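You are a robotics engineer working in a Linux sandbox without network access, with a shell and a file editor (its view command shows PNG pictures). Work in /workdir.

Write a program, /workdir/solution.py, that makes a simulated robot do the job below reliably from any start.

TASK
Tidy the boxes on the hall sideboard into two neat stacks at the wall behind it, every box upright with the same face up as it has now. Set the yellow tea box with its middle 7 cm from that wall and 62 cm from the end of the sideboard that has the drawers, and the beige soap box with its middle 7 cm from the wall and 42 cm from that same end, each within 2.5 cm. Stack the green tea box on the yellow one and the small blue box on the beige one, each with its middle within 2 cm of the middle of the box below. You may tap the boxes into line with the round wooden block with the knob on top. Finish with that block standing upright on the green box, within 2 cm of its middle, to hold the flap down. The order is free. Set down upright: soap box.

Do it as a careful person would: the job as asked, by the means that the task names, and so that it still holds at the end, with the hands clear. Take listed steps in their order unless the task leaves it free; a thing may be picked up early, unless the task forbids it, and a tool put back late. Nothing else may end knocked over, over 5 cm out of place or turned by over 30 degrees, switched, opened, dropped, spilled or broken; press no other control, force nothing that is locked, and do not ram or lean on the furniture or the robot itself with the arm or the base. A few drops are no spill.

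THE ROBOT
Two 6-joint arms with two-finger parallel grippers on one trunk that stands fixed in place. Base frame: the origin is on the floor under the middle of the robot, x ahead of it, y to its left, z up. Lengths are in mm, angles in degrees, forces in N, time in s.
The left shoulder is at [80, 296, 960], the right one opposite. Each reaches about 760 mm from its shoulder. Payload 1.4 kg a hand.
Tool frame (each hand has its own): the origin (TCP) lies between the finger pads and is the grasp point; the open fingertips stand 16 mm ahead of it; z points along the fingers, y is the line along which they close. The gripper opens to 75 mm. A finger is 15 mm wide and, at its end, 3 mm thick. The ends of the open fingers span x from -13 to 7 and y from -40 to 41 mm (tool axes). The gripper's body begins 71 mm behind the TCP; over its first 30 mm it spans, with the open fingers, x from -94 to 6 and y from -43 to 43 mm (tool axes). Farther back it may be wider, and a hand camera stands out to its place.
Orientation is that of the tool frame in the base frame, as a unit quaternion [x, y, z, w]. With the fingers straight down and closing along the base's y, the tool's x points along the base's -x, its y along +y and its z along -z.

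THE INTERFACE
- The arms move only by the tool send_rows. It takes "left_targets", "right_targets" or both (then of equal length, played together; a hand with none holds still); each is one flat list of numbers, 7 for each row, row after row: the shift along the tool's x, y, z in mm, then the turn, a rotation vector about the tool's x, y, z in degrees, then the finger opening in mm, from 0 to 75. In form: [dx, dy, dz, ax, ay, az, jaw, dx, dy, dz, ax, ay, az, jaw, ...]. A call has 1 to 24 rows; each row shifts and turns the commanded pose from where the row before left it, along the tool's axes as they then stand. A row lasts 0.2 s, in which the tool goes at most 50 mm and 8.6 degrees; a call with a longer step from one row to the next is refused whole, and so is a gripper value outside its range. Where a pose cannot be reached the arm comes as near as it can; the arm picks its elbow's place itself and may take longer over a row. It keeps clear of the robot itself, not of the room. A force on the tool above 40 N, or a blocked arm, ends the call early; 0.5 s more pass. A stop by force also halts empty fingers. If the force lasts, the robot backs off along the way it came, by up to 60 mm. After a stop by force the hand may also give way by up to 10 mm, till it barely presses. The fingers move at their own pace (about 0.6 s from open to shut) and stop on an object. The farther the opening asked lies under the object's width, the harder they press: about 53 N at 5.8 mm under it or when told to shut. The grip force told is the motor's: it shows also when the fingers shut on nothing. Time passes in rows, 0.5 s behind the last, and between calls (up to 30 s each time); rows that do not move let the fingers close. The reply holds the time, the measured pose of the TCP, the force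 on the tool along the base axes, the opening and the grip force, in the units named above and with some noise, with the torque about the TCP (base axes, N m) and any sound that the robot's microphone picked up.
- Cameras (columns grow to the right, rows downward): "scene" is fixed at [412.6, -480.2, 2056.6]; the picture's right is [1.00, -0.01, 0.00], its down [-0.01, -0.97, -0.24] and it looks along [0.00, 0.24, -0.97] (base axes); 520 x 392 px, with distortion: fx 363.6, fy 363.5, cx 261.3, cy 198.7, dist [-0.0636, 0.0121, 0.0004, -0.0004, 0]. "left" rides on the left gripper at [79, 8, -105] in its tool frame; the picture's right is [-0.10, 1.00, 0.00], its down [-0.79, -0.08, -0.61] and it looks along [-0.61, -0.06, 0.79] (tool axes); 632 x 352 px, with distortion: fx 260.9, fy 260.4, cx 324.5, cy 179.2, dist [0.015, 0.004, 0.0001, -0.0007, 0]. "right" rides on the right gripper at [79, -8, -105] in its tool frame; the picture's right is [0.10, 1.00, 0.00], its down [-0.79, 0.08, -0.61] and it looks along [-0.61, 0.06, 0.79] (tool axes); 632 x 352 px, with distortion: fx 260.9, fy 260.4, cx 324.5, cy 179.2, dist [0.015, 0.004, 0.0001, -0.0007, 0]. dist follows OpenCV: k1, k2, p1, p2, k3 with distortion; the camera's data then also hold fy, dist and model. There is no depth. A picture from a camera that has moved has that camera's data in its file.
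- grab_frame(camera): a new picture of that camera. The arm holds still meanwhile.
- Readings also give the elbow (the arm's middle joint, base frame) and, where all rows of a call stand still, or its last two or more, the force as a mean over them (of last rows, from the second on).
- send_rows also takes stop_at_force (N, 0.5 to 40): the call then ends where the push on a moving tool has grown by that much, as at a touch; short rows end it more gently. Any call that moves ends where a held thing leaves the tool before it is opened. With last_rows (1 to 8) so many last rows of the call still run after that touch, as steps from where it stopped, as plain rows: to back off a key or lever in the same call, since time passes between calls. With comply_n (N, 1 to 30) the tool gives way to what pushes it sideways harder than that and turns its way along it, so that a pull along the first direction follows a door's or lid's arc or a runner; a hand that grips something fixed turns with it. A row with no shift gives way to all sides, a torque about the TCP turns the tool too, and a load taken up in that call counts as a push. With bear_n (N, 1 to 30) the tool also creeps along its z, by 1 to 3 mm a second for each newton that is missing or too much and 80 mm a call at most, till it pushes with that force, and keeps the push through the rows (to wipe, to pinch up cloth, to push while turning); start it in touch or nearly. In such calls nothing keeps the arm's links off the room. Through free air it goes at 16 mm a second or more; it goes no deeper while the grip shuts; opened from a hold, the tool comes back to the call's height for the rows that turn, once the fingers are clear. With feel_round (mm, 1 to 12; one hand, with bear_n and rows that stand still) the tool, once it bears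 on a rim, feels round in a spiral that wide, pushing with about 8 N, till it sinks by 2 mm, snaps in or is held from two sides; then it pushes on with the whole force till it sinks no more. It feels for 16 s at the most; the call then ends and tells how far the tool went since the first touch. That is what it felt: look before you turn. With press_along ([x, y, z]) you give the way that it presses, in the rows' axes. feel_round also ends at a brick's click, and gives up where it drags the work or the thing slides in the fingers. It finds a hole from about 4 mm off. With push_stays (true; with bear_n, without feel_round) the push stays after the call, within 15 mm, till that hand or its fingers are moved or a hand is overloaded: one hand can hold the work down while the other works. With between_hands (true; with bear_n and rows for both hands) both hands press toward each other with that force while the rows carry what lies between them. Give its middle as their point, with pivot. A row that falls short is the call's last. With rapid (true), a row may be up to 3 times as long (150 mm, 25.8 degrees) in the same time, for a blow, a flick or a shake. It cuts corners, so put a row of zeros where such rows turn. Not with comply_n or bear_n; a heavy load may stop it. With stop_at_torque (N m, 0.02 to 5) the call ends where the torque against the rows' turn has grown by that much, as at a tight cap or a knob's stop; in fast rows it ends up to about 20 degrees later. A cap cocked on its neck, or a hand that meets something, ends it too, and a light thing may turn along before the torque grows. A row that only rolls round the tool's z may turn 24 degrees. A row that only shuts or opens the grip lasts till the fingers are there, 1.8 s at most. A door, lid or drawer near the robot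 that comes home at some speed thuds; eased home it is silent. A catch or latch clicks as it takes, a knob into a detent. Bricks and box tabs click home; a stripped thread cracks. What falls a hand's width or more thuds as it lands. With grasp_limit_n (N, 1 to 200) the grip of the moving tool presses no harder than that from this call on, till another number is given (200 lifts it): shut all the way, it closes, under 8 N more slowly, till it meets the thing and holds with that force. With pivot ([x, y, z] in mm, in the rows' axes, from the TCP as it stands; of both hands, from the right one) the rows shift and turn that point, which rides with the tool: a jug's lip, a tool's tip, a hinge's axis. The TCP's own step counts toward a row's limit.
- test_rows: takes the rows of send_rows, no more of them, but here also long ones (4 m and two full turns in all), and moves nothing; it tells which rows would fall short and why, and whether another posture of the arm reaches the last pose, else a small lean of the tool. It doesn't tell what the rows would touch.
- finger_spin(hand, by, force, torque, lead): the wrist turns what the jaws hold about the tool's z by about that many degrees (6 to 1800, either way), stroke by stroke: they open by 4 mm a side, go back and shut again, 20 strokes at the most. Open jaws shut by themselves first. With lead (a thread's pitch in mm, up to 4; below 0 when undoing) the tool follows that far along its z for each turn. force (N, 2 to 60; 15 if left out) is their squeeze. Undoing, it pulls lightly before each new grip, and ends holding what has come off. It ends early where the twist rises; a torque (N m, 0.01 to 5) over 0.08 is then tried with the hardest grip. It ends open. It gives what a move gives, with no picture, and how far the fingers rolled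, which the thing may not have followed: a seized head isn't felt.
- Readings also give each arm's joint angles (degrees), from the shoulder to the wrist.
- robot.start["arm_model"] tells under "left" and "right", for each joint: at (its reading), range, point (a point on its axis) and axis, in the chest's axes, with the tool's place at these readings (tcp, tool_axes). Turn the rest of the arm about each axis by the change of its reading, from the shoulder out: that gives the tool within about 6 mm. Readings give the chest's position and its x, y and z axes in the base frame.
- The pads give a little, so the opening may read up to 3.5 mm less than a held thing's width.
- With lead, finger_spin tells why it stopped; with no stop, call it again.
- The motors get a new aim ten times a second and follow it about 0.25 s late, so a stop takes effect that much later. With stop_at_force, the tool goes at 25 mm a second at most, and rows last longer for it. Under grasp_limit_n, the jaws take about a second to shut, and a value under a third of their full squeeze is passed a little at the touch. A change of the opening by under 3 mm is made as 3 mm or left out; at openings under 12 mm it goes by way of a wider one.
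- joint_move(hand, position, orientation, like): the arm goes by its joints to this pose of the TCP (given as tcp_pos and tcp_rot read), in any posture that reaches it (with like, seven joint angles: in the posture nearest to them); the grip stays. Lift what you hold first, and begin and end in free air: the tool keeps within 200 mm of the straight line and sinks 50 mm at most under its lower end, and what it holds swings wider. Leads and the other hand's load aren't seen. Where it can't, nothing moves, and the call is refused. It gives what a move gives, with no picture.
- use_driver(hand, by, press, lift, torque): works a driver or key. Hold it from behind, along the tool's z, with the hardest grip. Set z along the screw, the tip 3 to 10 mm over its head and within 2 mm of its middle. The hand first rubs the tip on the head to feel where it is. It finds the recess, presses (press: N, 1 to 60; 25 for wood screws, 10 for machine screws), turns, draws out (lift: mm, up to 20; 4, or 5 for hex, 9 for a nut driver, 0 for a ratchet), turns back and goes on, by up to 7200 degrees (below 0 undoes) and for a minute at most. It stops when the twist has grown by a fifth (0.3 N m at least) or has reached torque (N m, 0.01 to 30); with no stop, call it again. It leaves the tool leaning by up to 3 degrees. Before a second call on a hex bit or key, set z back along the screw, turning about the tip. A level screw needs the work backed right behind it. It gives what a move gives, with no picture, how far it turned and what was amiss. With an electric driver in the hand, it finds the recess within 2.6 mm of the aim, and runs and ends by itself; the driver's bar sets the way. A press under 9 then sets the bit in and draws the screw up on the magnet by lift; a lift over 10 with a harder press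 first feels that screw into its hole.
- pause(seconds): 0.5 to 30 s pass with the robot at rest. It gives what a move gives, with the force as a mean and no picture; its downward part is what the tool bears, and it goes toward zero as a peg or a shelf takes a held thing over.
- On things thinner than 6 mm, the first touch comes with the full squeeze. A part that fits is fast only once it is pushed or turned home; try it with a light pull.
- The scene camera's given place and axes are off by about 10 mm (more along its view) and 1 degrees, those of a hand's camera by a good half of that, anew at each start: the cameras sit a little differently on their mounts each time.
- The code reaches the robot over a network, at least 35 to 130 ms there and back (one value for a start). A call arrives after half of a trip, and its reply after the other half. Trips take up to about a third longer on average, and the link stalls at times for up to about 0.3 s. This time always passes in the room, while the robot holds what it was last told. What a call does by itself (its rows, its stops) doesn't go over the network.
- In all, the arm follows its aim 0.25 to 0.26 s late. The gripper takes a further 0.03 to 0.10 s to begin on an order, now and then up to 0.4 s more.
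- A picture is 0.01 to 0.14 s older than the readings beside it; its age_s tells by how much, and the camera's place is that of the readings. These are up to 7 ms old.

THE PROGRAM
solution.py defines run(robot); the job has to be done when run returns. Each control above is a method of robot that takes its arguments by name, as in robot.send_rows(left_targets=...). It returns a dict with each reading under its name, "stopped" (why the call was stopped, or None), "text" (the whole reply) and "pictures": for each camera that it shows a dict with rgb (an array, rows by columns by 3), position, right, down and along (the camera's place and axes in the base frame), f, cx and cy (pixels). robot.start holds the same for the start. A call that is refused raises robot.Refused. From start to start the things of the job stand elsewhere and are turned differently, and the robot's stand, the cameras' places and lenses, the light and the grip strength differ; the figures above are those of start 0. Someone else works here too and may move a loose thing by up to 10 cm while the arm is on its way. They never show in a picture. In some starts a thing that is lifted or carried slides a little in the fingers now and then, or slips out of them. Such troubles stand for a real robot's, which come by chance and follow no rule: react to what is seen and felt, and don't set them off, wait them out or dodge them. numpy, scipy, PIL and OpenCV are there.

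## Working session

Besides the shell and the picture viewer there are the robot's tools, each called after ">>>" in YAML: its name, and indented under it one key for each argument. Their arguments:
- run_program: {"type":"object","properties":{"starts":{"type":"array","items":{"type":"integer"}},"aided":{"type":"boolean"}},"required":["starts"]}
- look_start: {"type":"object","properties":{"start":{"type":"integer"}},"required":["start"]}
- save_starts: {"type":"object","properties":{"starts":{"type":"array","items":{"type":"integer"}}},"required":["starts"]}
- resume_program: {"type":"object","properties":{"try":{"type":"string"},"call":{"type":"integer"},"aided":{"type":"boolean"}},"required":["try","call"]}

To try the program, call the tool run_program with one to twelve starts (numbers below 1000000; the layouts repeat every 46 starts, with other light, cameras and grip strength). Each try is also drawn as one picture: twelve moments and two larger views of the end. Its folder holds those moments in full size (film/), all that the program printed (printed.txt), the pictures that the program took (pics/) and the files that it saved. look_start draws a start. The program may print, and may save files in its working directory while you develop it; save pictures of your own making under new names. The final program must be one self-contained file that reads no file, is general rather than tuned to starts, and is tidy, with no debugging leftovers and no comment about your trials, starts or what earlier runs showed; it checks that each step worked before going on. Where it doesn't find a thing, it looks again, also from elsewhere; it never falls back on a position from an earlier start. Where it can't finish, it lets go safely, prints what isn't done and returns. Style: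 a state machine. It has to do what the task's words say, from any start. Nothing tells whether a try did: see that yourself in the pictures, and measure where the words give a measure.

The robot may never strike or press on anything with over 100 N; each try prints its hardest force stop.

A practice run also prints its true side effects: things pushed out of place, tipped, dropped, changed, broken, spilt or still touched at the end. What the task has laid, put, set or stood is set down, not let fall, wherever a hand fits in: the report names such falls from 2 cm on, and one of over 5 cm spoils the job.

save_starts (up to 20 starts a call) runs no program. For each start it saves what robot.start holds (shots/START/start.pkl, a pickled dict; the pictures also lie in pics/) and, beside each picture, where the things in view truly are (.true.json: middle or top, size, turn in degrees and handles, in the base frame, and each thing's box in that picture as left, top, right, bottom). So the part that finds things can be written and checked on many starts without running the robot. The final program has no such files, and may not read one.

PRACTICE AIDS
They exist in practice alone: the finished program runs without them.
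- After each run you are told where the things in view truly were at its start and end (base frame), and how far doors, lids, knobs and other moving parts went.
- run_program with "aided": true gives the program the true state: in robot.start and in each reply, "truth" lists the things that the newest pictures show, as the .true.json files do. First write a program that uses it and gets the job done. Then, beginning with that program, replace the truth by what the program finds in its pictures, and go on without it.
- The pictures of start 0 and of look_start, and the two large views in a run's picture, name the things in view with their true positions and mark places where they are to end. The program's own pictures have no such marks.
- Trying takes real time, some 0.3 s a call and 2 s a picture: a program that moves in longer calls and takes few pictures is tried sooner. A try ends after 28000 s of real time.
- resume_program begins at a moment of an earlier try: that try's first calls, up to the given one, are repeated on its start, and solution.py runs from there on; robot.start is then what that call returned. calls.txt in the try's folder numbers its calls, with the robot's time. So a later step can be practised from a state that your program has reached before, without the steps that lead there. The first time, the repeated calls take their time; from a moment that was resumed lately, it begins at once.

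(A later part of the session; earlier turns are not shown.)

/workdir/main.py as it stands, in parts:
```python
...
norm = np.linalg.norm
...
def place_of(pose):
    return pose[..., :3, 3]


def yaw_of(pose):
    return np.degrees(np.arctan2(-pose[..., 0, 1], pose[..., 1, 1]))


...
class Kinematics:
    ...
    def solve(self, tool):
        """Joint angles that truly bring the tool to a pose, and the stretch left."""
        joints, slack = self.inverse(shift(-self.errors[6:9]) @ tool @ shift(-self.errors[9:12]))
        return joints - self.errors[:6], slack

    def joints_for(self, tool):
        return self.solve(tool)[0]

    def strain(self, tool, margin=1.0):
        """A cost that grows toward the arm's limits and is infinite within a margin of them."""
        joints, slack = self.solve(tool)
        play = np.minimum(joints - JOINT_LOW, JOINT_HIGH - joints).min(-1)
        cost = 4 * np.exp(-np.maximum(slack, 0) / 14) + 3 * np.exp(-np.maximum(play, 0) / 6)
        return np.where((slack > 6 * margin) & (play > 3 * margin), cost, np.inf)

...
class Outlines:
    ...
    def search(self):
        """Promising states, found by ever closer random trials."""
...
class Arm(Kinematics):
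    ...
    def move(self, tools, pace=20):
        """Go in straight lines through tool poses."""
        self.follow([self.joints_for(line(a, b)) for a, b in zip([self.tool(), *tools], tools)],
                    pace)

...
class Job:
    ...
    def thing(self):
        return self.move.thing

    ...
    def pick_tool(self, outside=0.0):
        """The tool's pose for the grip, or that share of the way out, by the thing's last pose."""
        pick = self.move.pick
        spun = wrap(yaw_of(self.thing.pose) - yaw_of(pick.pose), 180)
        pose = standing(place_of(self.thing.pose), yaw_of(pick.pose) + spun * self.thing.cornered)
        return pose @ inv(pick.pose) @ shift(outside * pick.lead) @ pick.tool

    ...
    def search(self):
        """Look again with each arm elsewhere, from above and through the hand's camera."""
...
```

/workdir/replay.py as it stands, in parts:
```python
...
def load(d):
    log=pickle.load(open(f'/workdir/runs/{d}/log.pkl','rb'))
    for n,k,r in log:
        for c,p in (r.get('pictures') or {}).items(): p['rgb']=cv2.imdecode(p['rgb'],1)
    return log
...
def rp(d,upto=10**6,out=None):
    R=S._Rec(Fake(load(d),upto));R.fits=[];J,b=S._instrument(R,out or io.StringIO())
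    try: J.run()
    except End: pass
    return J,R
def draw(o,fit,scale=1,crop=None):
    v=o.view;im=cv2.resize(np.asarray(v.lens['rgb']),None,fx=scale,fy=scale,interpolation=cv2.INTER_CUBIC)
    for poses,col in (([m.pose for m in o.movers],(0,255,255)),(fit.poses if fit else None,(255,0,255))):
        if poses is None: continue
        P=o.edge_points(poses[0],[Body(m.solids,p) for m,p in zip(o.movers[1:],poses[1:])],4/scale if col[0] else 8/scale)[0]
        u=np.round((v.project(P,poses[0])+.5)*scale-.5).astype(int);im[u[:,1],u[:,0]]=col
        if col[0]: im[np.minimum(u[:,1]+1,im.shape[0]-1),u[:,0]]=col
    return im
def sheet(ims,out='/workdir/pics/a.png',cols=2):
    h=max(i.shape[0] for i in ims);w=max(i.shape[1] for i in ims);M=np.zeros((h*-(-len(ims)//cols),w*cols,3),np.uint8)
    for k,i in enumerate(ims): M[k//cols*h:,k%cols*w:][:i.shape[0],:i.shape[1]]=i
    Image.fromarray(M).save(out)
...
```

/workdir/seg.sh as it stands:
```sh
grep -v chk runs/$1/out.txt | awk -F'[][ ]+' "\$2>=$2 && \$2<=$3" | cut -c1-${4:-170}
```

>>> run_program:
  starts: [126,127,128,129,130,131,138,139,140,141,142,143]
  aided: true

```text
start 126: the program ran to its end; ended at 567 s after 337 calls; force stops 0; side effects: none; picture: runs/021_start126/film.png
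truly, at the start (base frame, mm): camomile box middle [457.0, -262.0, 926.0], turned -180.0 degrees; hall sideboard top [530.0, -100.0, 890.0], turned -180.0 degrees; mint tea box middle [471.0, -155.0, 926.0], turned -180.0 degrees; laundry soap bar middle [416.0, -66.0, 920.0], turned -90.0 degrees; dye box middle [462.0, 168.0, 940.0], turned -90.0 degrees; grater pusher middle [522.0, 29.0, 941.0], turned -65.0 degrees; hall bulb drawer middle [465.0, 200.0, 731.0], slid to 0.0 (shut 0.0, open 210.0); moth paper box middle [423.0, -359.0, 560.0], turned -92.0 degrees; moth paper box middle [482.0, -354.0, 560.0], turned -91.0 degrees; hall linen drawer middle [465.0, 200.0, 498.0], slid to 0.0 (shut 0.0, open 210.0); hall cupboard right door middle [356.0, -502.0, 482.0], turned to 0.0 degrees (shut 0.0, open 105.0); hall cupboard left door middle [356.0, -202.0, 482.0], turned to 0.0 degrees (shut 0.0, open 105.0)
truly, at the end (base frame, mm): camomile box middle [674.0, -157.0, 926.0], turned -179.0 degrees; hall sideboard top [530.0, -100.0, 890.0], turned -180.0 degrees; mint tea box middle [674.0, -158.0, 998.0], turned -180.0 degrees; laundry soap bar middle [661.0, 41.0, 920.0], turned 1.0 degrees; dye box middle [656.0, 39.0, 1000.0], turned 1.0 degrees; grater pusher middle [674.0, -156.0, 1085.0], turned -170.0 degrees; hall bulb drawer middle [465.0, 200.0, 731.0], slid to 0.0 (shut 0.0, open 210.0)
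truly, parts that move: hall bulb drawer slides from 0 (shut) to 210 (open) mm: 0 at the start, 0 to 0 on the way, 0 at the end; hall linen drawer slides from 0 (shut) to 210 (open) mm: 0 at the start, 0 to 0 on the way, 0 at the end; hall cupboard right door turns from 0 (shut) to 105 (open) degrees: 0 at the start, 0 to 0 on the way, 0 at the end; hall cupboard left door turns from 0 (shut) to 105 (open) degrees: 0 at the start, 0 to 0 on the way, 0 at the end
gree* yell* bloc* soap SLID@124[ 7.5 35.1 -2. ] blue bloc* yell bloc* (align>SURVEY@227) bloc* SLID@248[ 3.3 22.3 -0.3] @255:stopped in row 2 (right hand): the held thing left the tool; the commanded pose is now the measured one  (recover>CARRY@255) SLID@256[ 9.4 -4.3 -1.6] gree bloc t=566.5

start 127: the program ran to its end; ended at 385 s after 220 calls; force stops 0; side effects: none; picture: runs/021_start127/film.png
truly, at the start (base frame, mm): camomile box middle [479.0, -349.0, 926.0], turned -180.0 degrees; hall sideboard top [530.0, -150.0, 890.0], turned -180.0 degrees; mint tea box middle [488.0, -203.0, 926.0], turned -180.0 degrees; laundry soap bar middle [541.0, -75.0, 920.0], turned -90.0 degrees; dye box middle [486.0, 97.0, 940.0], turned -90.0 degrees; grater pusher middle [373.0, -234.0, 941.0], turned -32.0 degrees; hall bulb drawer middle [465.0, 150.0, 731.0], slid to 0.0 (shut 0.0, open 210.0); moth paper box middle [423.0, -409.0, 560.0], turned -92.0 degrees; moth paper box middle [482.0, -404.0, 560.0], turned -91.0 degrees; hall cupboard left door middle [356.0, -252.0, 482.0], turned to 0.0 degrees (shut 0.0, open 105.0); hall linen drawer middle [465.0, 150.0, 498.0], slid to 0.0 (shut 0.0, open 210.0); hall cupboard right door middle [356.0, -552.0, 482.0], turned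 to 0.0 degrees (shut 0.0, open 105.0)
truly, at the end (base frame, mm): camomile box middle [671.0, -206.0, 926.0], turned -179.0 degrees; hall sideboard top [530.0, -150.0, 890.0], turned -180.0 degrees; mint tea box middle [665.0, -206.0, 998.0], turned -177.0 degrees; laundry soap bar middle [677.0, -10.0, 920.0], turned -180.0 degrees; dye box middle [678.0, -10.0, 1000.0], turned -179.0 degrees; grater pusher middle [668.0, -207.0, 1085.0], turned -73.0 degrees; hall bulb drawer middle [465.0, 150.0, 731.0], slid to 0.0 (shut 0.0, open 210.0)
truly, parts that move: hall bulb drawer slides from 0 (shut) to 210 (open) mm: 0 at the start, 0 to 0 on the way, 0 at the end; hall cupboard left door turns from 0 (shut) to 105 (open) degrees: 0 at the start, 0 to 0 on the way, 0 at the end; hall linen drawer slides from 0 (shut) to 210 (open) mm: 0 at the start, 0 to 0 on the way, 0 at the end; hall cupboard right door turns from 0 (shut) to 105 (open) degrees: 0 at the start, 0 to 0 on the way, 0 at the end
yell* gree* soap blue SLID@110[ 3.7 10.2  1.7] yell gree bloc t=385.3

start 128: the program ran to its end; ended at 379 s after 230 calls; force stops 0; side effects: none; picture: runs/021_start128/film.png
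truly, at the start (base frame, mm): camomile box middle [485.0, -213.0, 926.0], turned -180.0 degrees; hall sideboard top [530.0, -50.0, 890.0], turned -180.0 degrees; mint tea box middle [466.0, -45.0, 926.0], turned -180.0 degrees; laundry soap bar middle [415.0, 172.0, 920.0], turned -90.0 degrees; dye box middle [481.0, 222.0, 940.0], turned -90.0 degrees; grater pusher middle [505.0, 62.0, 941.0], turned 4.0 degrees; hall bulb drawer middle [465.0, 250.0, 731.0], slid to 0.0 (shut 0.0, open 210.0); hall cupboard left door middle [356.0, -152.0, 482.0], turned to 0.0 degrees (shut 0.0, open 105.0); hall linen drawer middle [465.0, 250.0, 498.0], slid to 0.0 (shut 0.0, open 210.0)
truly, at the end (base frame, mm): camomile box middle [680.0, -109.0, 926.0], turned -179.0 degrees; hall sideboard top [530.0, -50.0, 890.0], turned -180.0 degrees; mint tea box middle [679.0, -111.0, 998.0], turned 180.0 degrees; laundry soap bar middle [673.0, 90.0, 920.0], turned 1.0 degrees; dye box middle [675.0, 86.0, 1000.0], turned 1.0 degrees; grater pusher middle [681.0, -110.0, 1085.0], turned -28.0 degrees
truly, parts that move: hall bulb drawer slides from 0 (shut) to 210 (open) mm: 0 at the start, 0 to 0 on the way, 0 at the end; hall cupboard left door turns from 0 (shut) to 105 (open) degrees: 0 at the start, 0 to 0 on the way, 0 at the end; hall linen drawer slides from 0 (shut) to 210 (open) mm: 0 at the start, 0 to 0 on the way, 0 at the end
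bloc* blue* soap blue yell gree bloc t=378.6

start 129: the program ran to its end; ended at 466 s after 271 calls; force stops 0; side effects: none; picture: runs/021_start129/film.png
truly, at the start (base frame, mm): camomile box middle [481.0, -221.0, 926.0], turned -180.0 degrees; hall sideboard top [530.0, 0.0, 890.0], turned -180.0 degrees; mint tea box middle [477.0, -99.0, 926.0], turned -180.0 degrees; laundry soap bar middle [557.0, 243.0, 920.0], turned -90.0 degrees; dye box middle [486.0, 234.0, 940.0], turned -90.0 degrees; grater pusher middle [399.0, 69.0, 941.0], turned 104.0 degrees; hall bulb drawer middle [465.0, 300.0, 731.0], slid to 0.0 (shut 0.0, open 210.0); moth paper box middle [423.0, -259.0, 560.0], turned -92.0 degrees; moth paper box middle [482.0, -254.0, 560.0], turned -91.0 degrees; hall linen drawer middle [465.0, 300.0, 498.0], slid to 0.0 (shut 0.0, open 210.0); hall cupboard left door middle [356.0, -102.0, 482.0], turned to 0.0 degrees (shut 0.0, open 105.0); hall cupboard right door middle [356.0, -402.0, 482.0], turned to 0.0 degrees (shut 0.0, open 105.0)
truly, at the end (base frame, mm): camomile box middle [678.0, -57.0, 926.0], turned -179.0 degrees; hall sideboard top [530.0, 0.0, 890.0], turned -180.0 degrees; mint tea box middle [680.0, -56.0, 998.0], turned -179.0 degrees; laundry soap bar middle [679.0, 142.0, 920.0], turned 1.0 degrees; dye box middle [681.0, 143.0, 1000.0], turned 1.0 degrees; grater pusher middle [680.0, -58.0, 1085.0], turned 36.0 degrees
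truly, parts that move: hall bulb drawer slides from 0 (shut) to 210 (open) mm: 0 at the start, 0 to 0 on the way, 0 at the end; hall linen drawer slides from 0 (shut) to 210 (open) mm: 0 at the start, 0 to 0 on the way, 0 at the end; hall cupboard left door turns from 0 (shut) to 105 (open) degrees: 0 at the start, 0 to 0 on the way, 0 at the end; hall cupboard right door turns from 0 (shut) to 105 (open) degrees: 0 at the start, 0 to 0 on the way, 0 at the end; hall light switch turns from -8 (shut) to 8 (open) degrees: 8 at the start, 8 to 8 on the way, 8 at the end
blue* soap* soap blue bloc* gree* yell gree bloc t=465.7

start 130: the program ran to its end; ended at 429 s after 254 calls; force stops 0; side effects: none; picture: runs/021_start130/film.png
truly, at the start (base frame, mm): camomile box middle [434.0, -244.0, 926.0], turned -180.0 degrees; hall sideboard top [480.0, -50.0, 890.0], turned -180.0 degrees; mint tea box middle [419.0, -149.0, 926.0], turned -180.0 degrees; laundry soap bar middle [490.0, 122.0, 920.0], turned -90.0 degrees; dye box middle [421.0, 214.0, 940.0], turned -90.0 degrees; grater pusher middle [452.0, -2.0, 941.0], turned -41.0 degrees; hall bulb drawer middle [415.0, 250.0, 731.0], slid to 0.0 (shut 0.0, open 210.0)
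truly, at the end (base frame, mm): camomile box middle [622.0, -111.0, 926.0], turned -180.0 degrees; hall sideboard top [480.0, -50.0, 890.0], turned -180.0 degrees; mint tea box middle [620.0, -108.0, 998.0], turned -179.0 degrees; laundry soap bar middle [631.0, 93.0, 920.0], turned 0.0 degrees; dye box middle [632.0, 92.0, 1000.0], turned 0.0 degrees; grater pusher middle [620.0, -107.0, 1085.0], turned -80.0 degrees
truly, parts that move: hall bulb drawer slides from 0 (shut) to 210 (open) mm: 0 at the start, 0 to 0 on the way, 0 at the end
soap MOVED@26 (approach>WITHDRAW@26) blue* soap blue gree* yell bloc* gree bloc t=429.4

start 131: the program ran to its end; ended at 432 s after 249 calls; force stops 0; side effects: none; picture: runs/021_start131/film.png
truly, at the start (base frame, mm): camomile box middle [458.0, -284.0, 926.0], turned -180.0 degrees; hall sideboard top [530.0, -100.0, 890.0], turned -180.0 degrees; mint tea box middle [458.0, -193.0, 926.0], turned -180.0 degrees; laundry soap bar middle [556.0, 114.0, 920.0], turned -90.0 degrees; dye box middle [469.0, 162.0, 940.0], turned -90.0 degrees; grater pusher middle [433.0, -50.0, 941.0], turned 3.0 degrees; hall bulb drawer middle [465.0, 200.0, 731.0], slid to 0.0 (shut 0.0, open 210.0); hall cupboard right door middle [356.0, -502.0, 482.0], turned to 0.0 degrees (shut 0.0, open 105.0); hall linen drawer middle [465.0, 200.0, 498.0], slid to 0.0 (shut 0.0, open 210.0)
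truly, at the end (base frame, mm): camomile box middle [678.0, -160.0, 926.0], turned -179.0 degrees; hall sideboard top [530.0, -100.0, 890.0], turned -180.0 degrees; mint tea box middle [678.0, -160.0, 998.0], turned -180.0 degrees; laundry soap bar middle [675.0, 36.0, 920.0], turned -1.0 degrees; dye box middle [673.0, 34.0, 1000.0], turned -1.0 degrees; grater pusher middle [677.0, -161.0, 1085.0], turned 2.0 degrees
truly, parts that move: hall bulb drawer slides from 0 (shut) to 210 (open) mm: 0 at the start, 0 to 0 on the way, 0 at the end; hall cupboard right door turns from 0 (shut) to 105 (open) degrees: 0 at the start, 0 to 0 on the way, 0 at the end; hall linen drawer slides from 0 (shut) to 210 (open) mm: 0 at the start, 0 to 0 on the way, 0 at the end
soap (align>SURVEY@31) soap* soap blue gree* yell gree bloc t=432.3

start 138: the program ran to its end; ended at 431 s after 254 calls; force stops 0; side effects: none; picture: runs/021_start138/film.png
truly, at the start (base frame, mm): camomile box middle [458.0, -328.0, 926.0], turned -180.0 degrees; hall sideboard top [530.0, -150.0, 890.0], turned -180.0 degrees; mint tea box middle [455.0, -202.0, 926.0], turned -180.0 degrees; laundry soap bar middle [585.0, -21.0, 920.0], turned -90.0 degrees; dye box middle [462.0, 111.0, 940.0], turned -90.0 degrees; grater pusher middle [424.0, -102.0, 941.0], turned 11.0 degrees; hall bulb drawer middle [465.0, 150.0, 731.0], slid to 0.0 (shut 0.0, open 210.0); moth paper box middle [423.0, -409.0, 560.0], turned -92.0 degrees; moth paper box middle [482.0, -404.0, 560.0], turned -91.0 degrees; hall cupboard left door middle [356.0, -252.0, 482.0], turned to 0.0 degrees (shut 0.0, open 105.0); hall linen drawer middle [465.0, 150.0, 498.0], slid to 0.0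 (shut 0.0, open 210.0); hall cupboard right door middle [356.0, -552.0, 482.0], turned to 0.0 degrees (shut 0.0, open 105.0)
truly, at the end (base frame, mm): camomile box middle [677.0, -208.0, 926.0], turned -180.0 degrees; hall sideboard top [530.0, -150.0, 890.0], turned -180.0 degrees; mint tea box middle [677.0, -208.0, 998.0], turned -179.0 degrees; laundry soap bar middle [675.0, -10.0, 920.0], turned 180.0 degrees; dye box middle [678.0, -9.0, 1000.0], turned 180.0 degrees; grater pusher middle [681.0, -208.0, 1085.0], turned 9.0 degrees
truly, parts that move: hall bulb drawer slides from 0 (shut) to 210 (open) mm: 0 at the start, 0 to 0 on the way, 0 at the end; hall cupboard left door turns from 0 (shut) to 105 (open) degrees: 0 at the start, 0 to 0 on the way, 0 at the end; hall linen drawer slides from 0 (shut) to 210 (open) mm: 0 at the start, 0 to 0 on the way, 0 at the end; hall cupboard right door turns from 0 (shut) to 105 (open) degrees: 0 at the start, 0 to 0 on the way, 0 at the end
soap* soap blue bloc* gree* yell gree bloc t=431.0

start 139: the program ran to its end; ended at 416 s after 255 calls; force stops 0; side effects: none; picture: runs/021_start139/film.png
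truly, at the start (base frame, mm): camomile box middle [463.0, -68.0, 926.0], turned -180.0 degrees; hall sideboard top [530.0, 100.0, 890.0], turned -180.0 degrees; mint tea box middle [464.0, 39.0, 926.0], turned -180.0 degrees; laundry soap bar middle [568.0, 265.0, 920.0], turned -90.0 degrees; dye box middle [454.0, 349.0, 940.0], turned -90.0 degrees; grater pusher middle [360.0, 231.0, 941.0], turned 31.0 degrees; hall bulb drawer middle [465.0, 400.0, 731.0], slid to 0.0 (shut 0.0, open 210.0); hall cupboard right door middle [356.0, -302.0, 482.0], turned to 0.0 degrees (shut 0.0, open 105.0); hall linen drawer middle [465.0, 400.0, 498.0], slid to 0.0 (shut 0.0, open 210.0)
truly, at the end (base frame, mm): camomile box middle [677.0, 41.0, 926.0], turned 180.0 degrees; hall sideboard top [530.0, 100.0, 890.0], turned -180.0 degrees; mint tea box middle [675.0, 40.0, 998.0], turned 180.0 degrees; laundry soap bar middle [677.0, 240.0, 920.0], turned -179.0 degrees; dye box middle [679.0, 239.0, 1000.0], turned -179.0 degrees; grater pusher middle [677.0, 39.0, 1085.0], turned -11.0 degrees; hall bulb drawer middle [465.0, 400.0, 731.0], slid to 0.0 (shut 0.0, open 210.0)
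truly, parts that move: hall bulb drawer slides from 0 (shut) to 210 (open) mm: 0 at the start, 0 to 0 on the way, 0 at the end; hall cupboard right door turns from 0 (shut) to 105 (open) degrees: 0 at the start, 0 to 0 on the way, 0 at the end; hall linen drawer slides from 0 (shut) to 210 (open) mm: 0 at the start, 0 to 0 on the way, 0 at the end
soap* MOVED@22 (approach>WITHDRAW@22) blue* SLID@40[-1.  11.   3.6] soap* SLID@69[ 7.6 25.7 -1.7] soap blue gree* SLID@150[ 0.5 18.7  0.1] yell gree bloc t=415.7

start 140: the program ran to its end; ended at 436 s after 277 calls; force stops 0; side effects: none; picture: runs/021_start140/film.png
truly, at the start (base frame, mm): camomile box middle [456.0, -260.0, 926.0], turned -180.0 degrees; hall sideboard top [530.0, -100.0, 890.0], turned -180.0 degrees; mint tea box middle [483.0, -181.0, 926.0], turned -180.0 degrees; laundry soap bar middle [405.0, 147.0, 920.0], turned -90.0 degrees; dye box middle [468.0, 181.0, 940.0], turned -90.0 degrees; grater pusher middle [397.0, -88.0, 941.0], turned -150.0 degrees; hall bulb drawer middle [465.0, 200.0, 731.0], slid to 0.0 (shut 0.0, open 210.0); moth paper box middle [423.0, -359.0, 560.0], turned -92.0 degrees; moth paper box middle [482.0, -354.0, 560.0], turned -91.0 degrees; hall cupboard right door middle [356.0, -502.0, 482.0], turned to 0.0 degrees (shut 0.0, open 105.0); hall cupboard left door middle [356.0, -202.0, 482.0], turned to 0.0 degrees (shut 0.0, open 105.0)
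truly, at the end (base frame, mm): camomile box middle [676.0, -157.0, 926.0], turned -180.0 degrees; hall sideboard top [530.0, -100.0, 890.0], turned -180.0 degrees; mint tea box middle [678.0, -158.0, 998.0], turned 180.0 degrees; laundry soap bar middle [673.0, 43.0, 920.0], turned 0.0 degrees; dye box middle [673.0, 43.0, 1000.0], turned 180.0 degrees; grater pusher middle [679.0, -158.0, 1085.0], turned -127.0 degrees; hall bulb drawer middle [465.0, 200.0, 731.0], slid to 0.0 (shut 0.0, open 210.0)
truly, parts that move: hall bulb drawer slides from 0 (shut) to 210 (open) mm: 0 at the start, 0 to 0 on the way, 0 at the end; hall cupboard right door turns from 0 (shut) to 105 (open) degrees: 0 at the start, 0 to 0 on the way, 0 at the end; hall cupboard left door turns from 0 (shut) to 105 (open) degrees: 0 at the start, 0 to 0 on the way, 0 at the end; hall linen drawer slides from 0 (shut) to 210 (open) mm: 0 at the start, 0 to 0 on the way, 0 at the end
blue* soap SLID@68[ 2.4 21.4  1.6] @70:stopped in row 8 (left hand): the held thing left the tool; the commanded pose is now the measured one  (recover>UNFOLD@72) soap blue bloc* gree* yell gree bloc t=435.5

start 141: the program ran to its end; ended at 436 s after 265 calls; force stops 0; side effects: none; picture: runs/021_start141/film.png
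truly, at the start (base frame, mm): camomile box middle [475.0, -276.0, 926.0], turned -180.0 degrees; hall sideboard top [530.0, -100.0, 890.0], turned -180.0 degrees; mint tea box middle [468.0, -194.0, 926.0], turned -180.0 degrees; laundry soap bar middle [506.0, 22.0, 920.0], turned -90.0 degrees; dye box middle [466.0, 165.0, 940.0], turned -90.0 degrees; grater pusher middle [429.0, -95.0, 941.0], turned 158.0 degrees; hall bulb drawer middle [465.0, 200.0, 731.0], slid to 0.0 (shut 0.0, open 210.0); hall cupboard right door middle [356.0, -502.0, 482.0], turned to 0.0 degrees (shut 0.0, open 105.0); hall linen drawer middle [465.0, 200.0, 498.0], slid to 0.0 (shut 0.0, open 210.0)
truly, at the end (base frame, mm): camomile box middle [680.0, -160.0, 926.0], turned -179.0 degrees; hall sideboard top [530.0, -100.0, 890.0], turned -180.0 degrees; mint tea box middle [683.0, -161.0, 998.0], turned -179.0 degrees; laundry soap bar middle [675.0, 42.0, 920.0], turned 0.0 degrees; dye box middle [678.0, 39.0, 1000.0], turned 0.0 degrees; grater pusher middle [683.0, -162.0, 1085.0], turned 169.0 degrees; hall bulb drawer middle [465.0, 200.0, 731.0], slid to 0.0 (shut 0.0, open 210.0)
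truly, parts that move: hall bulb drawer slides from 0 (shut) to 210 (open) mm: 0 at the start, 0 to 0 on the way, 0 at the end; hall cupboard right door turns from 0 (shut) to 105 (open) degrees: 0 at the start, 0 to 0 on the way, 0 at the end; hall linen drawer slides from 0 (shut) to 210 (open) mm: 0 at the start, 0 to 0 on the way, 0 at the end
blue* soap blue bloc* gree* yell gree bloc t=436.5

start 142: the program ran to its end; ended at 504 s after 298 calls; force stops 0; side effects: none; picture: runs/021_start142/film.png
truly, at the start (base frame, mm): camomile box middle [467.0, -172.0, 926.0], turned -180.0 degrees; hall sideboard top [530.0, 0.0, 890.0], turned -180.0 degrees; mint tea box middle [451.0, -74.0, 926.0], turned -180.0 degrees; laundry soap bar middle [519.0, 272.0, 920.0], turned -90.0 degrees; dye box middle [455.0, 261.0, 940.0], turned -90.0 degrees; grater pusher middle [367.0, 131.0, 941.0], turned 58.0 degrees; hall bulb drawer middle [465.0, 300.0, 731.0], slid to 0.0 (shut 0.0, open 210.0); moth paper box middle [423.0, -259.0, 560.0], turned -92.0 degrees; moth paper box middle [482.0, -254.0, 560.0], turned -91.0 degrees; hall linen drawer middle [465.0, 300.0, 498.0], slid to 0.0 (shut 0.0, open 210.0); hall cupboard left door middle [356.0, -102.0, 482.0], turned to 0.0 degrees (shut 0.0, open 105.0); hall cupboard right door middle [356.0, -402.0, 482.0], turned to 0.0 degrees (shut 0.0, open 105.0)
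truly, at the end (base frame, mm): camomile box middle [675.0, -58.0, 926.0], turned -179.0 degrees; hall sideboard top [530.0, 0.0, 890.0], turned -180.0 degrees; mint tea box middle [676.0, -59.0, 998.0], turned -179.0 degrees; laundry soap bar middle [678.0, 137.0, 920.0], turned 1.0 degrees; dye box middle [676.0, 137.0, 1000.0], turned 1.0 degrees; grater pusher middle [675.0, -61.0, 1085.0], turned 14.0 degrees
truly, parts that move: hall bulb drawer slides from 0 (shut) to 210 (open) mm: 0 at the start, 0 to 0 on the way, 0 at the end; hall linen drawer slides from 0 (shut) to 210 (open) mm: 0 at the start, 0 to 0 on the way, 0 at the end; hall cupboard left door turns from 0 (shut) to 105 (open) degrees: 0 at the start, 0 to 0 on the way, 0 at the end; hall cupboard right door turns from 0 (shut) to 105 (open) degrees: 0 at the start, 0 to 0 on the way, 0 at the end; hall light switch turns from -8 (shut) to 8 (open) degrees: 8 at the start, 8 to 8 on the way, 8 at the end
blue* soap* soap blue bloc* gree* yell gree bloc MOVED@246 (approach>WITHDRAW@246) bloc t=504.0

start 143: the program ran to its end; ended at 498 s after 286 calls; force stops 0; side effects: none; picture: runs/021_start143/film.png
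truly, at the start (base frame, mm): camomile box middle [459.0, -133.0, 926.0], turned -180.0 degrees; hall sideboard top [530.0, 100.0, 890.0], turned -180.0 degrees; mint tea box middle [477.0, -9.0, 926.0], turned -180.0 degrees; laundry soap bar middle [390.0, 254.0, 920.0], turned -90.0 degrees; dye box middle [478.0, 380.0, 940.0], turned -90.0 degrees; grater pusher middle [430.0, 99.0, 941.0], turned -16.0 degrees; hall bulb drawer middle [465.0, 400.0, 731.0], slid to 0.0 (shut 0.0, open 210.0); hall cupboard right door middle [356.0, -302.0, 482.0], turned to 0.0 degrees (shut 0.0, open 105.0); hall linen drawer middle [465.0, 400.0, 498.0], slid to 0.0 (shut 0.0, open 210.0)
truly, at the end (base frame, mm): camomile box middle [681.0, 43.0, 926.0], turned -180.0 degrees; hall sideboard top [530.0, 100.0, 890.0], turned -180.0 degrees; mint tea box middle [680.0, 44.0, 998.0], turned 180.0 degrees; laundry soap bar middle [680.0, 240.0, 920.0], turned 0.0 degrees; dye box middle [685.0, 239.0, 1000.0], turned -180.0 degrees; grater pusher middle [683.0, 43.0, 1085.0], turned -38.0 degrees
truly, parts that move: hall bulb drawer slides from 0 (shut) to 210 (open) mm: 0 at the start, 0 to 0 on the way, 0 at the end; hall cupboard right door turns from 0 (shut) to 105 (open) degrees: 0 at the start, 0 to 0 on the way, 0 at the end; hall linen drawer slides from 0 (shut) to 210 (open) mm: 0 at the start, 0 to 0 on the way, 0 at the end
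soap* soap MOVED@49 (approach>WITHDRAW@49) soap blue* blue SLID@116[-1.6 11.2  0.8] bloc* gree* yell gree SLID@229[ 0.8 12.7 -1.4] bloc SLID@263[-1.  25.2 -1.5] t=497.5
```

```bash
cd /workdir && ./seg.sh 021_start126 112 136 175; echo ...; ./seg.sh 021_start126 222 229 175;  echo ...; ./seg.sh 021_start126 243 268 175
```

```text
[112 196.8]    go l 4 [396.7 -35.4 923.6] err [-1.2  1.3 -4.5] F [1.7, -0.6, -1.3] w 75.1 0.2
[113 198.2]    go l 4 [398.9 -36.7 927.1] err [ 1.  -0.1 -0.8] F [1.6, -2.5, 0.4] w 75.1 0.0
[114 200.8]    go l 2 [398.1 -36.8 927.2] err [ 0.2 -0.2 -0.8] F [-0.4, -0.8, 0.0] w 41.8 29.0
[114 200.8] GRASP -> LIFT 
[115 202.6]    go l 6 [397.6 -35.7 940.4] err [-0.1  0.9 -4.4] F [2.5, -1.4, -1.5] w 41.8 29.3
[115 202.6] LIFT -> CARRY 
[116 202.6]    held sc0.24 n167 [-1.5  0.1 -1.2 -0.4  0.2  0.6]
[117 202.6]    loc l sc0.85 n162 yell0.78 e[-2.2 -0.6  1.7] y0 tilt 0/1
[117 202.6]    correct [ 1.4 -1.2  0. ]
[120 216.2]    go l 50 [642.6  46.4 960.4] err [ 3.6 -3.6 17.2] F [5.8, -3.1, 2.0] w 41.5 27.6
[121 217.8]    go l 5 [642.5  46.7 960.4] err [ 3.5 -3.3 17.2] F [-0.5, -0.1, 0.0] w 41.5 27.1
[122 219.4]    go l 5 [644.3  46.2 959.2] err [ 5.2 -3.6 15.8] F [-11.4, 7.7, -4.3] w 41.5 27.5
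[123 221.0]    go l 5 [644.2  47.2 958.9] err [ 4.8 -2.5 15.2] F [-3.6, 1.5, -1.0] w 41.5 27.4
[123 221.0] CARRY -> CARRY True e[-244.5 -105.8   12.6] y90 tilt 1/0 [660.4  49.6 890. ] grip[-21.4   0.1  35.9] p36
[124 221.0]    held sc0.09 n218 [ 7.5 -1.6 35.1 -1.5 -2.   1.5]
[125 221.0]    loc l sc0.84 n74  e[15.9 -0.3 -3.2] y-1 tilt 1/0
[125 221.0] CARRY -> SET_DOWN True e[19.1 -0.2 -0.1] y-1 tilt 1/0 [660.4  49.6 890. ] grip[-13.9  -1.5  71. ] p34
[126 224.6]    go l 5 [643.1  48.8 963.6] err [ -3.1   0.6 -15.4] F [-11.0, 6.1, -4.8] w 41.5 27.4
[127 226.2]    go l 5 [642.5  52.4 971.2] err [-3.7  4.1 -7.6] F [3.7, -2.0, -0.7] w 41.5 26.5
[128 227.8]    go l 5 [645.1  49.3 972.4] err [-1.   0.9 -6.1] F [9.8, -6.1, 0.6] w 41.5 27.6
[129 229.3]    go l 5 [646.9  47.8 963.5] err [ 0.7 -0.6 -1. ] F [7.7, -4.1, 1.0] w 41.5 26.9
[130 230.9]    go l 5 [647.1  46.9 961.6] err [ 0.5 -1.2  2.6] F [-9.8, 6.4, -2.2] w 41.5 27.3
[130 230.9] SET_DOWN -> RELEASE 
[131 232.1]    go l 2 [647.5  48.  961.9] err [ 0.9 -0.1  2.9] F [-0.7, 0.1, 0.2] w 74.5 0.0
[132 234.3]    go l 8 [604.6  49.  980. ] err [-0.   1.4 -7.7] F [4.4, -1.4, 0.9] w 74.5 0.1
[133 234.3]    loc l sc0.75 n203 soap0.68 e[11.4 -2.9  0. ] y0 tilt 0/0
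[133 234.3] RELEASE -> WITHDRAW 
[134 238.9]    go l 18 [ 260.7  305.3 1069. ] err [-0.6 -0.3 -1.9] F [-0.9, -1.1, -2.8] w 74.5 0.0
[135 239.7] WITHDRAW -> SURVEY 
[136 239.7] SURVEY -> CHOOSE soap e[ 2.1 -1.3  0. ] y1 tilt 0/0 | blue e[ 1.1 -0.3  0. ] y0 tilt 0/0 | yell e[ 1.5 -1.8  0. ] y0 tilt 0/0 | gree e[ 1.5 -2.6  0. ] y-0 tilt 0/0
[136 239.7] CHOOSE -> APPROACH blue:l p24 b0 h64 s-0 [447.5 177.4 890. ]>[646.5  49.3 950. ] z18 c5
...
[222 385.4] APPROACH -> ALIGN 
[223 385.4]    loc r sc0.73 n445 soap0.84 blue0.83 yell0.87 gree0.74 bloc0.41 e[ 0.8 -2.6  0. ] y-0 tilt 0/0
[224 388.4]    go r 5 [ 333.4 -383.3  952.4] err [-0.7  0.3 -2.6] F [-0.6, -0.5, 0.9] w 74.5 0.0
[225 388.4]    loc r sc0.73 n444 soap0.88 blue0.87 yell0.94 gree0.74 bloc0.40 e[ 0.8 -2.6  0. ] y-0 tilt 0/0
[226 391.3]    go r 9 [ 260.4 -295.3 1070.2] err [-0.5 -1.7  0.1] F [-0.7, -2.3, 1.2] w 74.5 0.0
[227 392.1] ALIGN -> SURVEY 
[228 392.1] SURVEY -> CHOOSE soap e[ 3.8 -1.3  0. ] y1 tilt 0/0 | blue e[ 1.9 -2.   0. ] y0 tilt 0/0 | yell e[ 1.8 -1.8  0. ] y-1 tilt 0/0 | gree e[ 1.6 -2.6  0. ] y-0 tilt 0/
[228 392.1] CHOOSE -> APPROACH bloc:r p36 b0 h25 s-0 [ 387.4 -368.8  890. ]>[ 413.4 -490.4  890. ] z18 c7
[229 399.9]    go r 7 [ 322.3 -385.4 1027.6] err [-2.6  0.8 -3. ] F [0.2, 0.2, -2.7] w 74.5 0.1
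...
[243 415.8]    held sc0.39 n207 [-0.7  0.2  0.2  0.3 -0.3 -0.3]
[244 415.8]    loc r sc0.85 n226 soap0.84 blue0.90 yell0.88 e[ 5.  -4.3  0.2] y-0 tilt 0/0
[245 422.2]    go r 17 [ 416.4 -490.3  940.3] err [ 3.3 -0.1  5.8] F [1.0, -0.2, -0.6] w 57.1 22.7
[246 423.8]    go r 4 [ 415.8 -491.3  940.2] err [ 2.7 -1.1  5.7] F [0.2, 0.5, 0.9] w 57.1 22.5
[247 425.1]    go r 4 [ 416.  -490.7  939.8] err [ 2.9 -0.5  5.3] F [0.2, 1.1, 1.6] w 57.1 23.1
[247 425.1] CARRY -> CARRY False e[-16.6 114.5  18.2] y-0 tilt 0/2 [ 413.4 -490.4  890. ] grip[-0.4  0.2 26.7] p36
[248 425.1]    held sc0.66 n257 [ 3.3 -0.2 22.3 -1.5 -0.3 -0. ]
[249 425.1]    loc r sc0.87 n214 yell0.93 gree0.83 e[ 4.6 -3.9  0.3] y-0 tilt 1/2
[250 432.9]    go r 23 [ 412.2 -492.6  952.8] err [-3.1 -0.4 -4.3] F [4.1, -0.3, -0.6] w 57.1 22.5
[250 432.9] CARRY -> CARRY False e[  4.5  -3.  -11.5] y0 tilt 1/2 [ 413.4 -490.4  890. ] grip[ 2.9  0.1 49. ] p35
[251 432.9]    held sc0.25 n275 [ 0.   0.  -0.  -0.2 -0.5  0. ]
[252 432.9]    loc r sc0.80 n102 gree0.91 e[ 3.3 -2.5  1.2] y-0 tilt 1/2
[252 432.9] CARRY -> SET_DOWN False e[ 2.  -0.9  0.7] y-0 tilt 2/2 [ 413.4 -490.4  890. ] grip[ 2.9  0.1 49. ] p35
[253 436.7]    go r 4 [ 412.1 -492.9  954.4] err [-3.2 -0.7 -2.7] F [1.7, -0.7, -1.2] w 57.1 22.6
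[254 438.1]    go r 4 [ 415.3 -493.1  956. ] err [-0.2 -0.7 -0.9] F [-1.9, 0.9, -3.7] w 57.1 23.0
[255 439.2] RECOVER -> CARRY 
[256 439.2]    held sc0.27 n305 [ 9.4 -2.5 -4.3  0.5 -1.6  0.3]
[257 439.2]    loc r sc0.85 n94 gree0.92 e[ 3.4 -1.5 -0.9] y-0 tilt 0/1
[257 439.2] CARRY -> SET_DOWN False e[ 1.3 -1.3 -0.2] y-0 tilt 0/1 [ 413.4 -490.4  890. ] grip[12.4 -2.3 67.7] p33
[258 443.1]    go r 5 [ 420.9 -500.8  974.4] err [ 0.5 -0.  -1.2] F [1.5, 0.8, -0.6] w 30.4 22.0
[259 444.9]    go r 6 [ 419.7 -499.5  959.8] err [-0.7  1.3 -1.8] F [-0.8, -0.3, -3.1] w 30.4 22.6
[260 446.5]    go r 5 [ 420.7 -501.5  957.7] err [ 0.1 -0.7  2. ] F [-5.1, 2.8, 0.1] w 30.4 23.0
[260 446.5] SET_DOWN -> RELEASE 
[261 447.8]    go r 2 [ 420.9 -501.2  957.7] err [ 0.3 -0.3  2.1] F [-2.2, 1.5, 0.5] w 75.1 0.1
[262 450.4]    go r 10 [ 373.7 -453.6  999.8] err [-0.6 -0.4 -1.8] F [-1.8, 0.8, -1.7] w 75.1 0.0
[263 450.4]    loc r sc0.69 n317 gree0.96 bloc0.41 e[ 3.5 -3.2  0. ] y-0 tilt 0/0
[263 450.4] RELEASE -> WITHDRAW 
[264 453.6]    go r 11 [ 256.3 -292.2 1068.5] err [-2.5 -0.8 -0.6] F [1.0, -0.2, 2.0] w 75.1 0.1
[265 454.4] WITHDRAW -> SURVEY 
[266 454.4] SURVEY -> CHOOSE soap e[ 5.2 -2.   0. ] y1 tilt 0/0 | blue e[ 1.9 -2.   0. ] y0 tilt 0/0 | yell e[ 1.9 -1.9  0. ] y-1 tilt 0/0 | gree e[ 1.5 -2.7  0. ] y-0 tilt 0/
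[266 454.4] CHOOSE -> APPROACH gree:r p36 b28 h34 s-0 [ 564.9 -371.1  890. ]>[ 656.3 -149.2  962. ] z18 c2
[267 458.1]    go r 10 [ 464.1 -369.7 1029.9] err [-0.   0.5 -0.6] F [-0.7, 0.8, -0.8] w 75.1 0.0
```

```bash
cd /workdir && ./seg.sh 021_start140 60 80 175; echo; ./seg.sh 021_start131 22 35 200
```

```text
[ 60  95.0]    loc l sc0.86 n289 soap0.92 blue0.85 gree0.82 e[-2.4  1.1  0. ] y0 tilt 0/0
[ 61  97.2]    go l 5 [399.8 192.5 971.8] err [ 0.2  0.4 -2.1] F [-3.4, 0.7, -1.1] w 75.0 0.1
[ 62  97.2]    loc l sc0.91 n296 soap0.92 blue0.85 gree0.86 e[-2.9  1.7  0. ] y-0 tilt 0/0
[ 62  97.2] ALIGN -> GRASP 
[ 63  99.4]    go l 7 [398.5 178.8 927. ] err [-0.7 -0.1 -1. ] F [0.0, 0.3, 0.5] w 75.0 0.0
[ 64  99.4]    loc l sc0.90 n202 soap0.90 e[-3.4  0.9  0. ] y-0 tilt 0/0
[ 65 101.0]    go l 4 [397.8 179.  926.8] err [-1.1  0.8 -1.1] F [-2.4, -0.7, -1.0] w 75.0 0.1
[ 66 103.4]    go l 2 [399.3 178.5 926.9] err [ 0.5  0.4 -1.1] F [2.0, 0.8, -0.1] w 41.8 31.2
[ 66 103.4] GRASP -> LIFT 
[ 67 105.7]    go l 6 [400.3 178.2 948.4] err [ 1.3 -0.5  3.5] F [2.2, 0.7, -0.7] w 42.0 29.9
[ 67 105.7] LIFT -> CARRY 
[ 68 105.7]    held sc0.44 n161 [ 2.4  0.  21.4  1.   1.6  0.8]
[ 69 105.7]    loc l sc0.88 n127 blue0.80 gree0.78 e[-3.5  0.2  1.8] y-1 tilt 2/0
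[ 69 105.7]    correct [ 1.6 -1.6  0. ]
[ 71 111.1]    go l 2 [419.  164.2 974.2] err [0.3 0.1 0.1] F [0.0, 0.2, 0.5] w 75.0 0.1
[ 72 114.0]    go l 12 [ 412.2  226.4 1055.7] err [ 0.6  0.5 -0.7] F [1.4, 1.0, 0.7] w 75.0 0.1
[ 72 114.0] RECOVER -> UNFOLD 
[ 73 118.5]    go l 19 [ 263.7  308.7 1087.8] err [-0.8  0.3 -0.6] F [0.4, -1.5, -3.9] w 75.0 0.1
[ 75 120.7]    go r 4 [ 272.5 -295.  1072.6] err [ 0.3 -0.4 -1.1] F [-0.6, -0.2, 1.4] w 58.1 0.0
[ 76 121.4] UNFOLD -> SURVEY 
[ 77 121.4] SURVEY -> CHOOSE soap e[ 1.4 -2.1  0. ] y-0 tilt 0/0 | blue e[ 0.1 -3.2  0. ] y-2 tilt 0/0 | yell e[ 1.6 -2.8  0. ] y-0 tilt 0/0 | gree e[ 1.4 -2.9  0. ] y-1 tilt 
[ 77 121.4] CHOOSE -> APPROACH soap:l p33 b20 h38 s-0 [399.5 151.2 890. ]>[669.1  50.3 890. ] z18 c9
[ 78 128.2]    go l 20 [ 398.5  230.1 1001.4] err [-0.   0.3 -0.5] F [-3.4, -1.9, -1.3] w 75.0 0.0
[ 80 130.5]    go l 6 [398.9 229.6 965.7] err [ 0.3 -0.2 -0.4] F [5.3, 2.5, 2.3] w 75.0 0.1

[ 22  35.3] SURVEY -> CHOOSE soap e[-0.4  2.   0. ] y-0 tilt 0/0 | blue e[-1.2  1.5  0. ] y1 tilt 0/0 | yell e[-0.8  0.9  0. ] y0 tilt 0/0 | gree e[-1.2  1.6  0. ] y-0 tilt 0/0 | bloc e[-0.7  2.1  0. 
[ 22  35.3] CHOOSE -> APPROACH soap:l p30 b0 h45 s-0 [543.4 105.8 890. ]>[663.9  29.8 890. ] z18 c11
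[ 23  42.1]    go l 20 [543.7 121.3 978.3] err [ 0.2  1.2 -4.7] F [7.7, 0.5, 1.4] w 75.0 0.0
[ 24  42.1] APPROACH -> ALIGN 
[ 25  42.1]    loc l sc0.82 n451 soap0.85 blue0.67 yell0.74 gree0.82 bloc0.73 e[0.4 1.4 0. ] y-0 tilt 0/0
[ 26  45.2]    go l 5 [544.9 116.9 965.4] err [ 0.6  0.8 -6.2] F [4.3, -0.5, 0.2] w 75.0 0.0
[ 27  45.2]    loc l sc0.82 n390 soap0.87 blue0.80 gree0.75 bloc0.75 e[-3.9  2.4  0. ] y-5 tilt 0/0
[ 28  47.8]    go l 7 [587.7 111.3 983.5] err [23.7 -3.1 12. ] F [-5.4, -2.0, -4.5] w 75.0 0.0
[ 29  47.8]    loc l sc0.11 n441  e[-19.9   4.4   0. ] y-6 tilt 0/0
[ 30  53.1]    go l 21 [ 262.3  292.  1069.8] err [0.8 0.4 6.3] F [-0.1, -0.8, 1.8] w 75.0 0.2
[ 31  54.1] ALIGN -> SURVEY 
[ 32  54.1] SURVEY -> CHOOSE soap e[-0.1  2.4  0. ] y0 tilt 0/0 | blue e[-1.2  1.4  0. ] y1 tilt 0/0 | yell e[-0.9  0.8  0. ] y0 tilt 0/0 | gree e[-1.2  1.6  0. ] y-0 tilt 0/0 | bloc e[-0.7  2.2  0. ]
[ 32  54.1] CHOOSE -> APPROACH soap:l p42 b0 h30 s12 [562.7 104.2 890. ]>[583.9  59.8 890. ] z18 c11
[ 33  61.5]    go l 17 [ 547.3  169.6 1022.9] err [-0.1  0.3  2.7] F [-3.1, -0.7, -0.9] w 75.0 0.1
[ 35  64.5]    go l 6 [546.  170.2 974.7] err [-1.4  1.  -5.6] F [4.2, -1.2, 0.6] w 75.0 0.0
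```

```bash
cd /workdir && cat > g.py <<'E'
from replay import *
np.set_printoptions(precision=1,suppress=True,linewidth=190)
log=load('021_start131')
for i in range(22,33):
    n,k,r=log[i]
    s=[t for t in r.get('truth') or [] if t['name'][:4]=='laun']
    print(i,n,r.get('left_joint angles'),r.get('left_tcp_pos'),s and (s[0]['centre'],s[0]['yaw']),[l for l in r.get('text','').split('\n') if l[:4] not in('left','righ','ches','cloc','trut','take') and l])
print(np.reshape(log[28][1]['left_targets'],(-1,7)))
for c in (25,27):
    J,R=rp('021_start131',c);a=J.arm;print(c,a.errors,'cmd',a.command,'want',a.joints_for(J.pick_tool(1-12/norm(J.move.pick.lead))),a.solve(J.pick_tool())[0],a.strain(J.pick_tool()),place_of(J.thing.pose),yaw_of(J.thing.pose))
J,R=rp('021_start131',29)
sheet([draw(*f[2:]) for f in R.fits if f[0] in (25,27,29) and f[1]=='loc'])
E
OMP_NUM_THREADS=1 python g.py
```

```text
22 grab_frame None None ([556.0, 114.0, 920.0], -90.0) []
23 send_rows [5.7, 54.9, 0.0, 33.8, 79.5, 31.1, -80.3] [558.3, 129.7, 982.6] ([556.0, 114.0, 920.0], -90.0) []
24 grab_frame None None ([556.0, 114.0, 920.0], -90.0) []
25 grab_frame None None ([556.0, 114.0, 920.0], -90.0) []
26 send_rows [6.6, 52.8, 0.0, 40.6, 73.6, 31.1, -78.5] [557.3, 121.9, 971.6] ([556.0, 114.0, 920.0], -90.0) []
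27 grab_frame None None ([556.0, 114.0, 920.0], -90.0) []
28 send_rows [6.4, 62.0, 0.0, 21.0, 76.5, 29.8, -88.5] [599.3, 116.7, 991.0] ([572.0, 112.0, 920.0], -89.0) []
29 grab_frame None None ([572.0, 112.0, 920.0], -89.0) []
30 send_rows [-0.3, -44.6, 0.0, 120.2, 53.5, 89.7, -0.2] [275.8, 300.4, 1081.3] ([575.0, 112.0, 920.0], -89.0) []
31 joint_move [-0.2, -44.6, 0.0, 120.2, 53.5, 89.7, -0.2] [275.8, 300.4, 1081.2] ([575.0, 112.0, 920.0], -89.0) []
32 grab_frame None None ([575.0, 112.0, 920.0], -89.0) []
[[ 5.6 -1.6  2.   1.2 -0.2 -0.5 75. ]
 [-0.9 -0.6 -0.7  1.  -0.1  0.9 75. ]
 [-0.9 -0.7 -0.6  1.  -0.1  0.9 75. ]
 [-1.8 13.5 -0.2 -1.2 -0.2  4.7 75. ]
 [-0.5  9.8  0.  -1.2 -0.1  3.4 75. ]
 [-0.  -0.   0.   0.   0.   0.  75. ]
 [-0.9 -1.1 -0.5  0.1  0.4 -0.3 75. ]]
25 [ 0.1  0.2 -0.4  3.2 -0.3  1.5 -1.8 -6.5 -6.5  0.6  0.8 -2.3 -4.7 -8.3  6.2  0.4 -0.7 -0.1] cmd [  5.7  54.1  34.6  78.8  30.7 -80.2] want [  6.6  51.4  41.8  72.6  31.  -78.4] [  7.9  49.5  53.8  60.5  31.3 -76. ] 0.5728844977215797 [544.3 105.2 890. ] 89.82267654084767
27 [ 0.2  0.1 -0.6  3.3 -0.3  1.5 -1.1 -6.8 -7.1  0.5  1.2 -2.5 -4.7 -8.3  6.1  0.4 -0.6 -0.1] cmd [  6.6  51.4  41.8  72.6  31.  -78.4] want [  6.4  65.7  14.3  95.1  30.3 -89.2] [  7.7  56.4  40.9  75.7  30.4 -86.7] 1.8798929465331744 [539.9 106.2 890. ] 84.5540147306138
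```

View /workdir/pics/a.png

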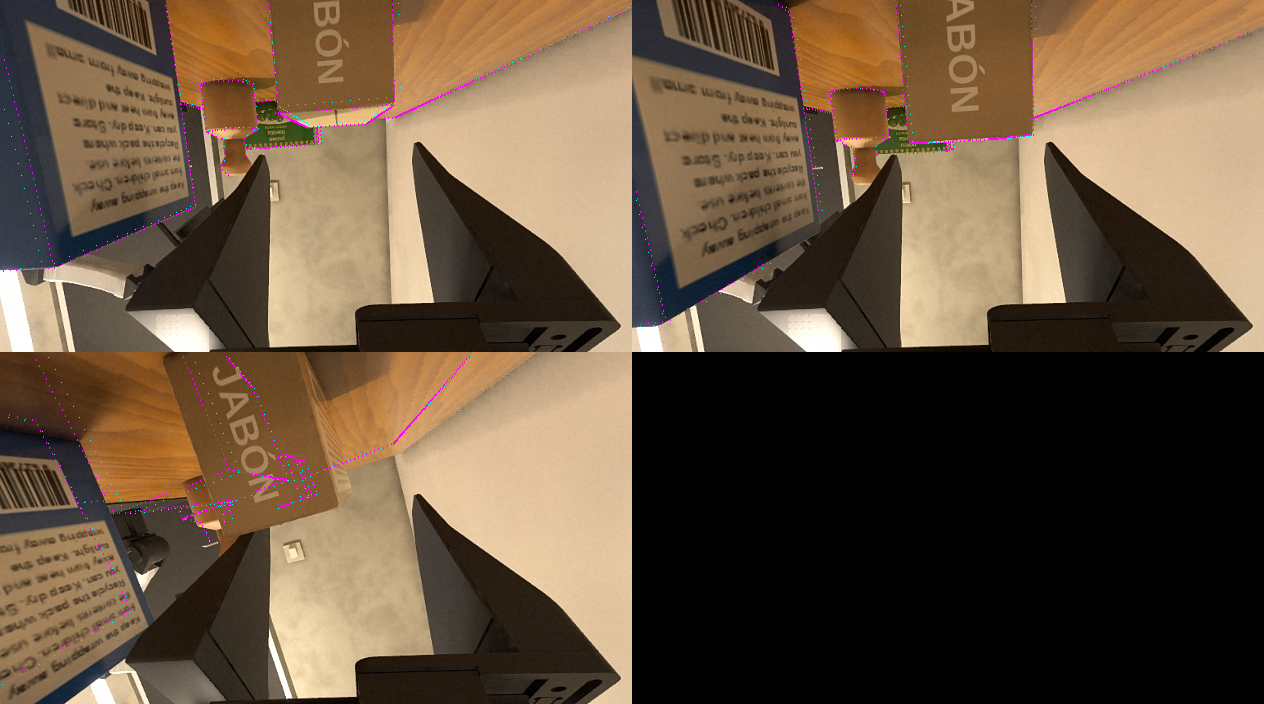

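```bash
cd /workdir && cat > lim.py <<'E'
import pickle,glob,sys,re,numpy as np
LOW=np.array([-148,-88,2,-88,12,-118.]);HIGH=np.array([173,118,175,88,168,118.])
for b in sys.argv[1:]:
  for d in sorted(glob.glob(f'runs/{b}_start*')):
    log=pickle.load(open(d+'/log.pkl','rb'));out=[]
    for i,(n,k,r) in enumerate(log):
        if n!='send_rows' or 'refused' in r: continue
        h='left' if 'left_targets' in k else 'right';q=np.delete(np.array(r[h+'_joint angles']),2)
        if q[2]<30 or np.minimum(q-LOW,HIGH-q).min()<1.5: out.append(f'{i}:{q.round().astype(int).tolist()}')
    big=[l[:5]+re.search(r'err \[[^\]]*\]',l)[0] for l in open(d+'/out.txt') if ' go ' in l and np.abs(np.array(re.search(r'err \[([^\]]*)\]',l)[1].split(),float)[:2]).max()>9]
    if out or big: print(d[5:],*out[:4],'|',*big[:4])
E
python lim.py 018 019 020 021
```

```text
018_start100 | [ 23 err [12.9  0.1  4.4]
018_start38 1:[0, 5, 87, 88, 90, 0] 4:[-36, 1, 91, 88, 90, -36] |
018_start95 4:[-45, 25, 65, 87, 90, -45] |
019_start105 4:[-44, 26, 64, 87, 90, -44] |
019_start107 23:[0, 50, 28, 86, 45, -72] |
019_start111 4:[-45, 25, 65, 87, 90, -45] |
020_start117 244:[32, 56, 29, 14, 93, 2] |
020_start120 4:[-45, 26, 64, 88, 90, -45] 21:[16, 54, 30, 76, 39, -65] |
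020_start124 146:[31, 65, 30, 25, 119, 14] |
020_start125 4:[-45, 25, 64, 88, 91, -44] |
021_start130 1:[0, 5, 87, 88, 90, 0] 4:[-36, 1, 91, 88, 90, -36] |
021_start131 4:[-43, 26, 62, 88, 90, -43] 28:[6, 62, 21, 76, 30, -88] | [ 28 err [23.7 -3.1 12. ]
021_start139 | [ 71 err [-10.2   0.2 -12.8]
021_start141 4:[-45, 26, 63, 88, 90, -46] |
021_start143 198:[36, 66, 26, 33, 120, 17] 199:[36, 66, 27, 33, 120, 17] |
```

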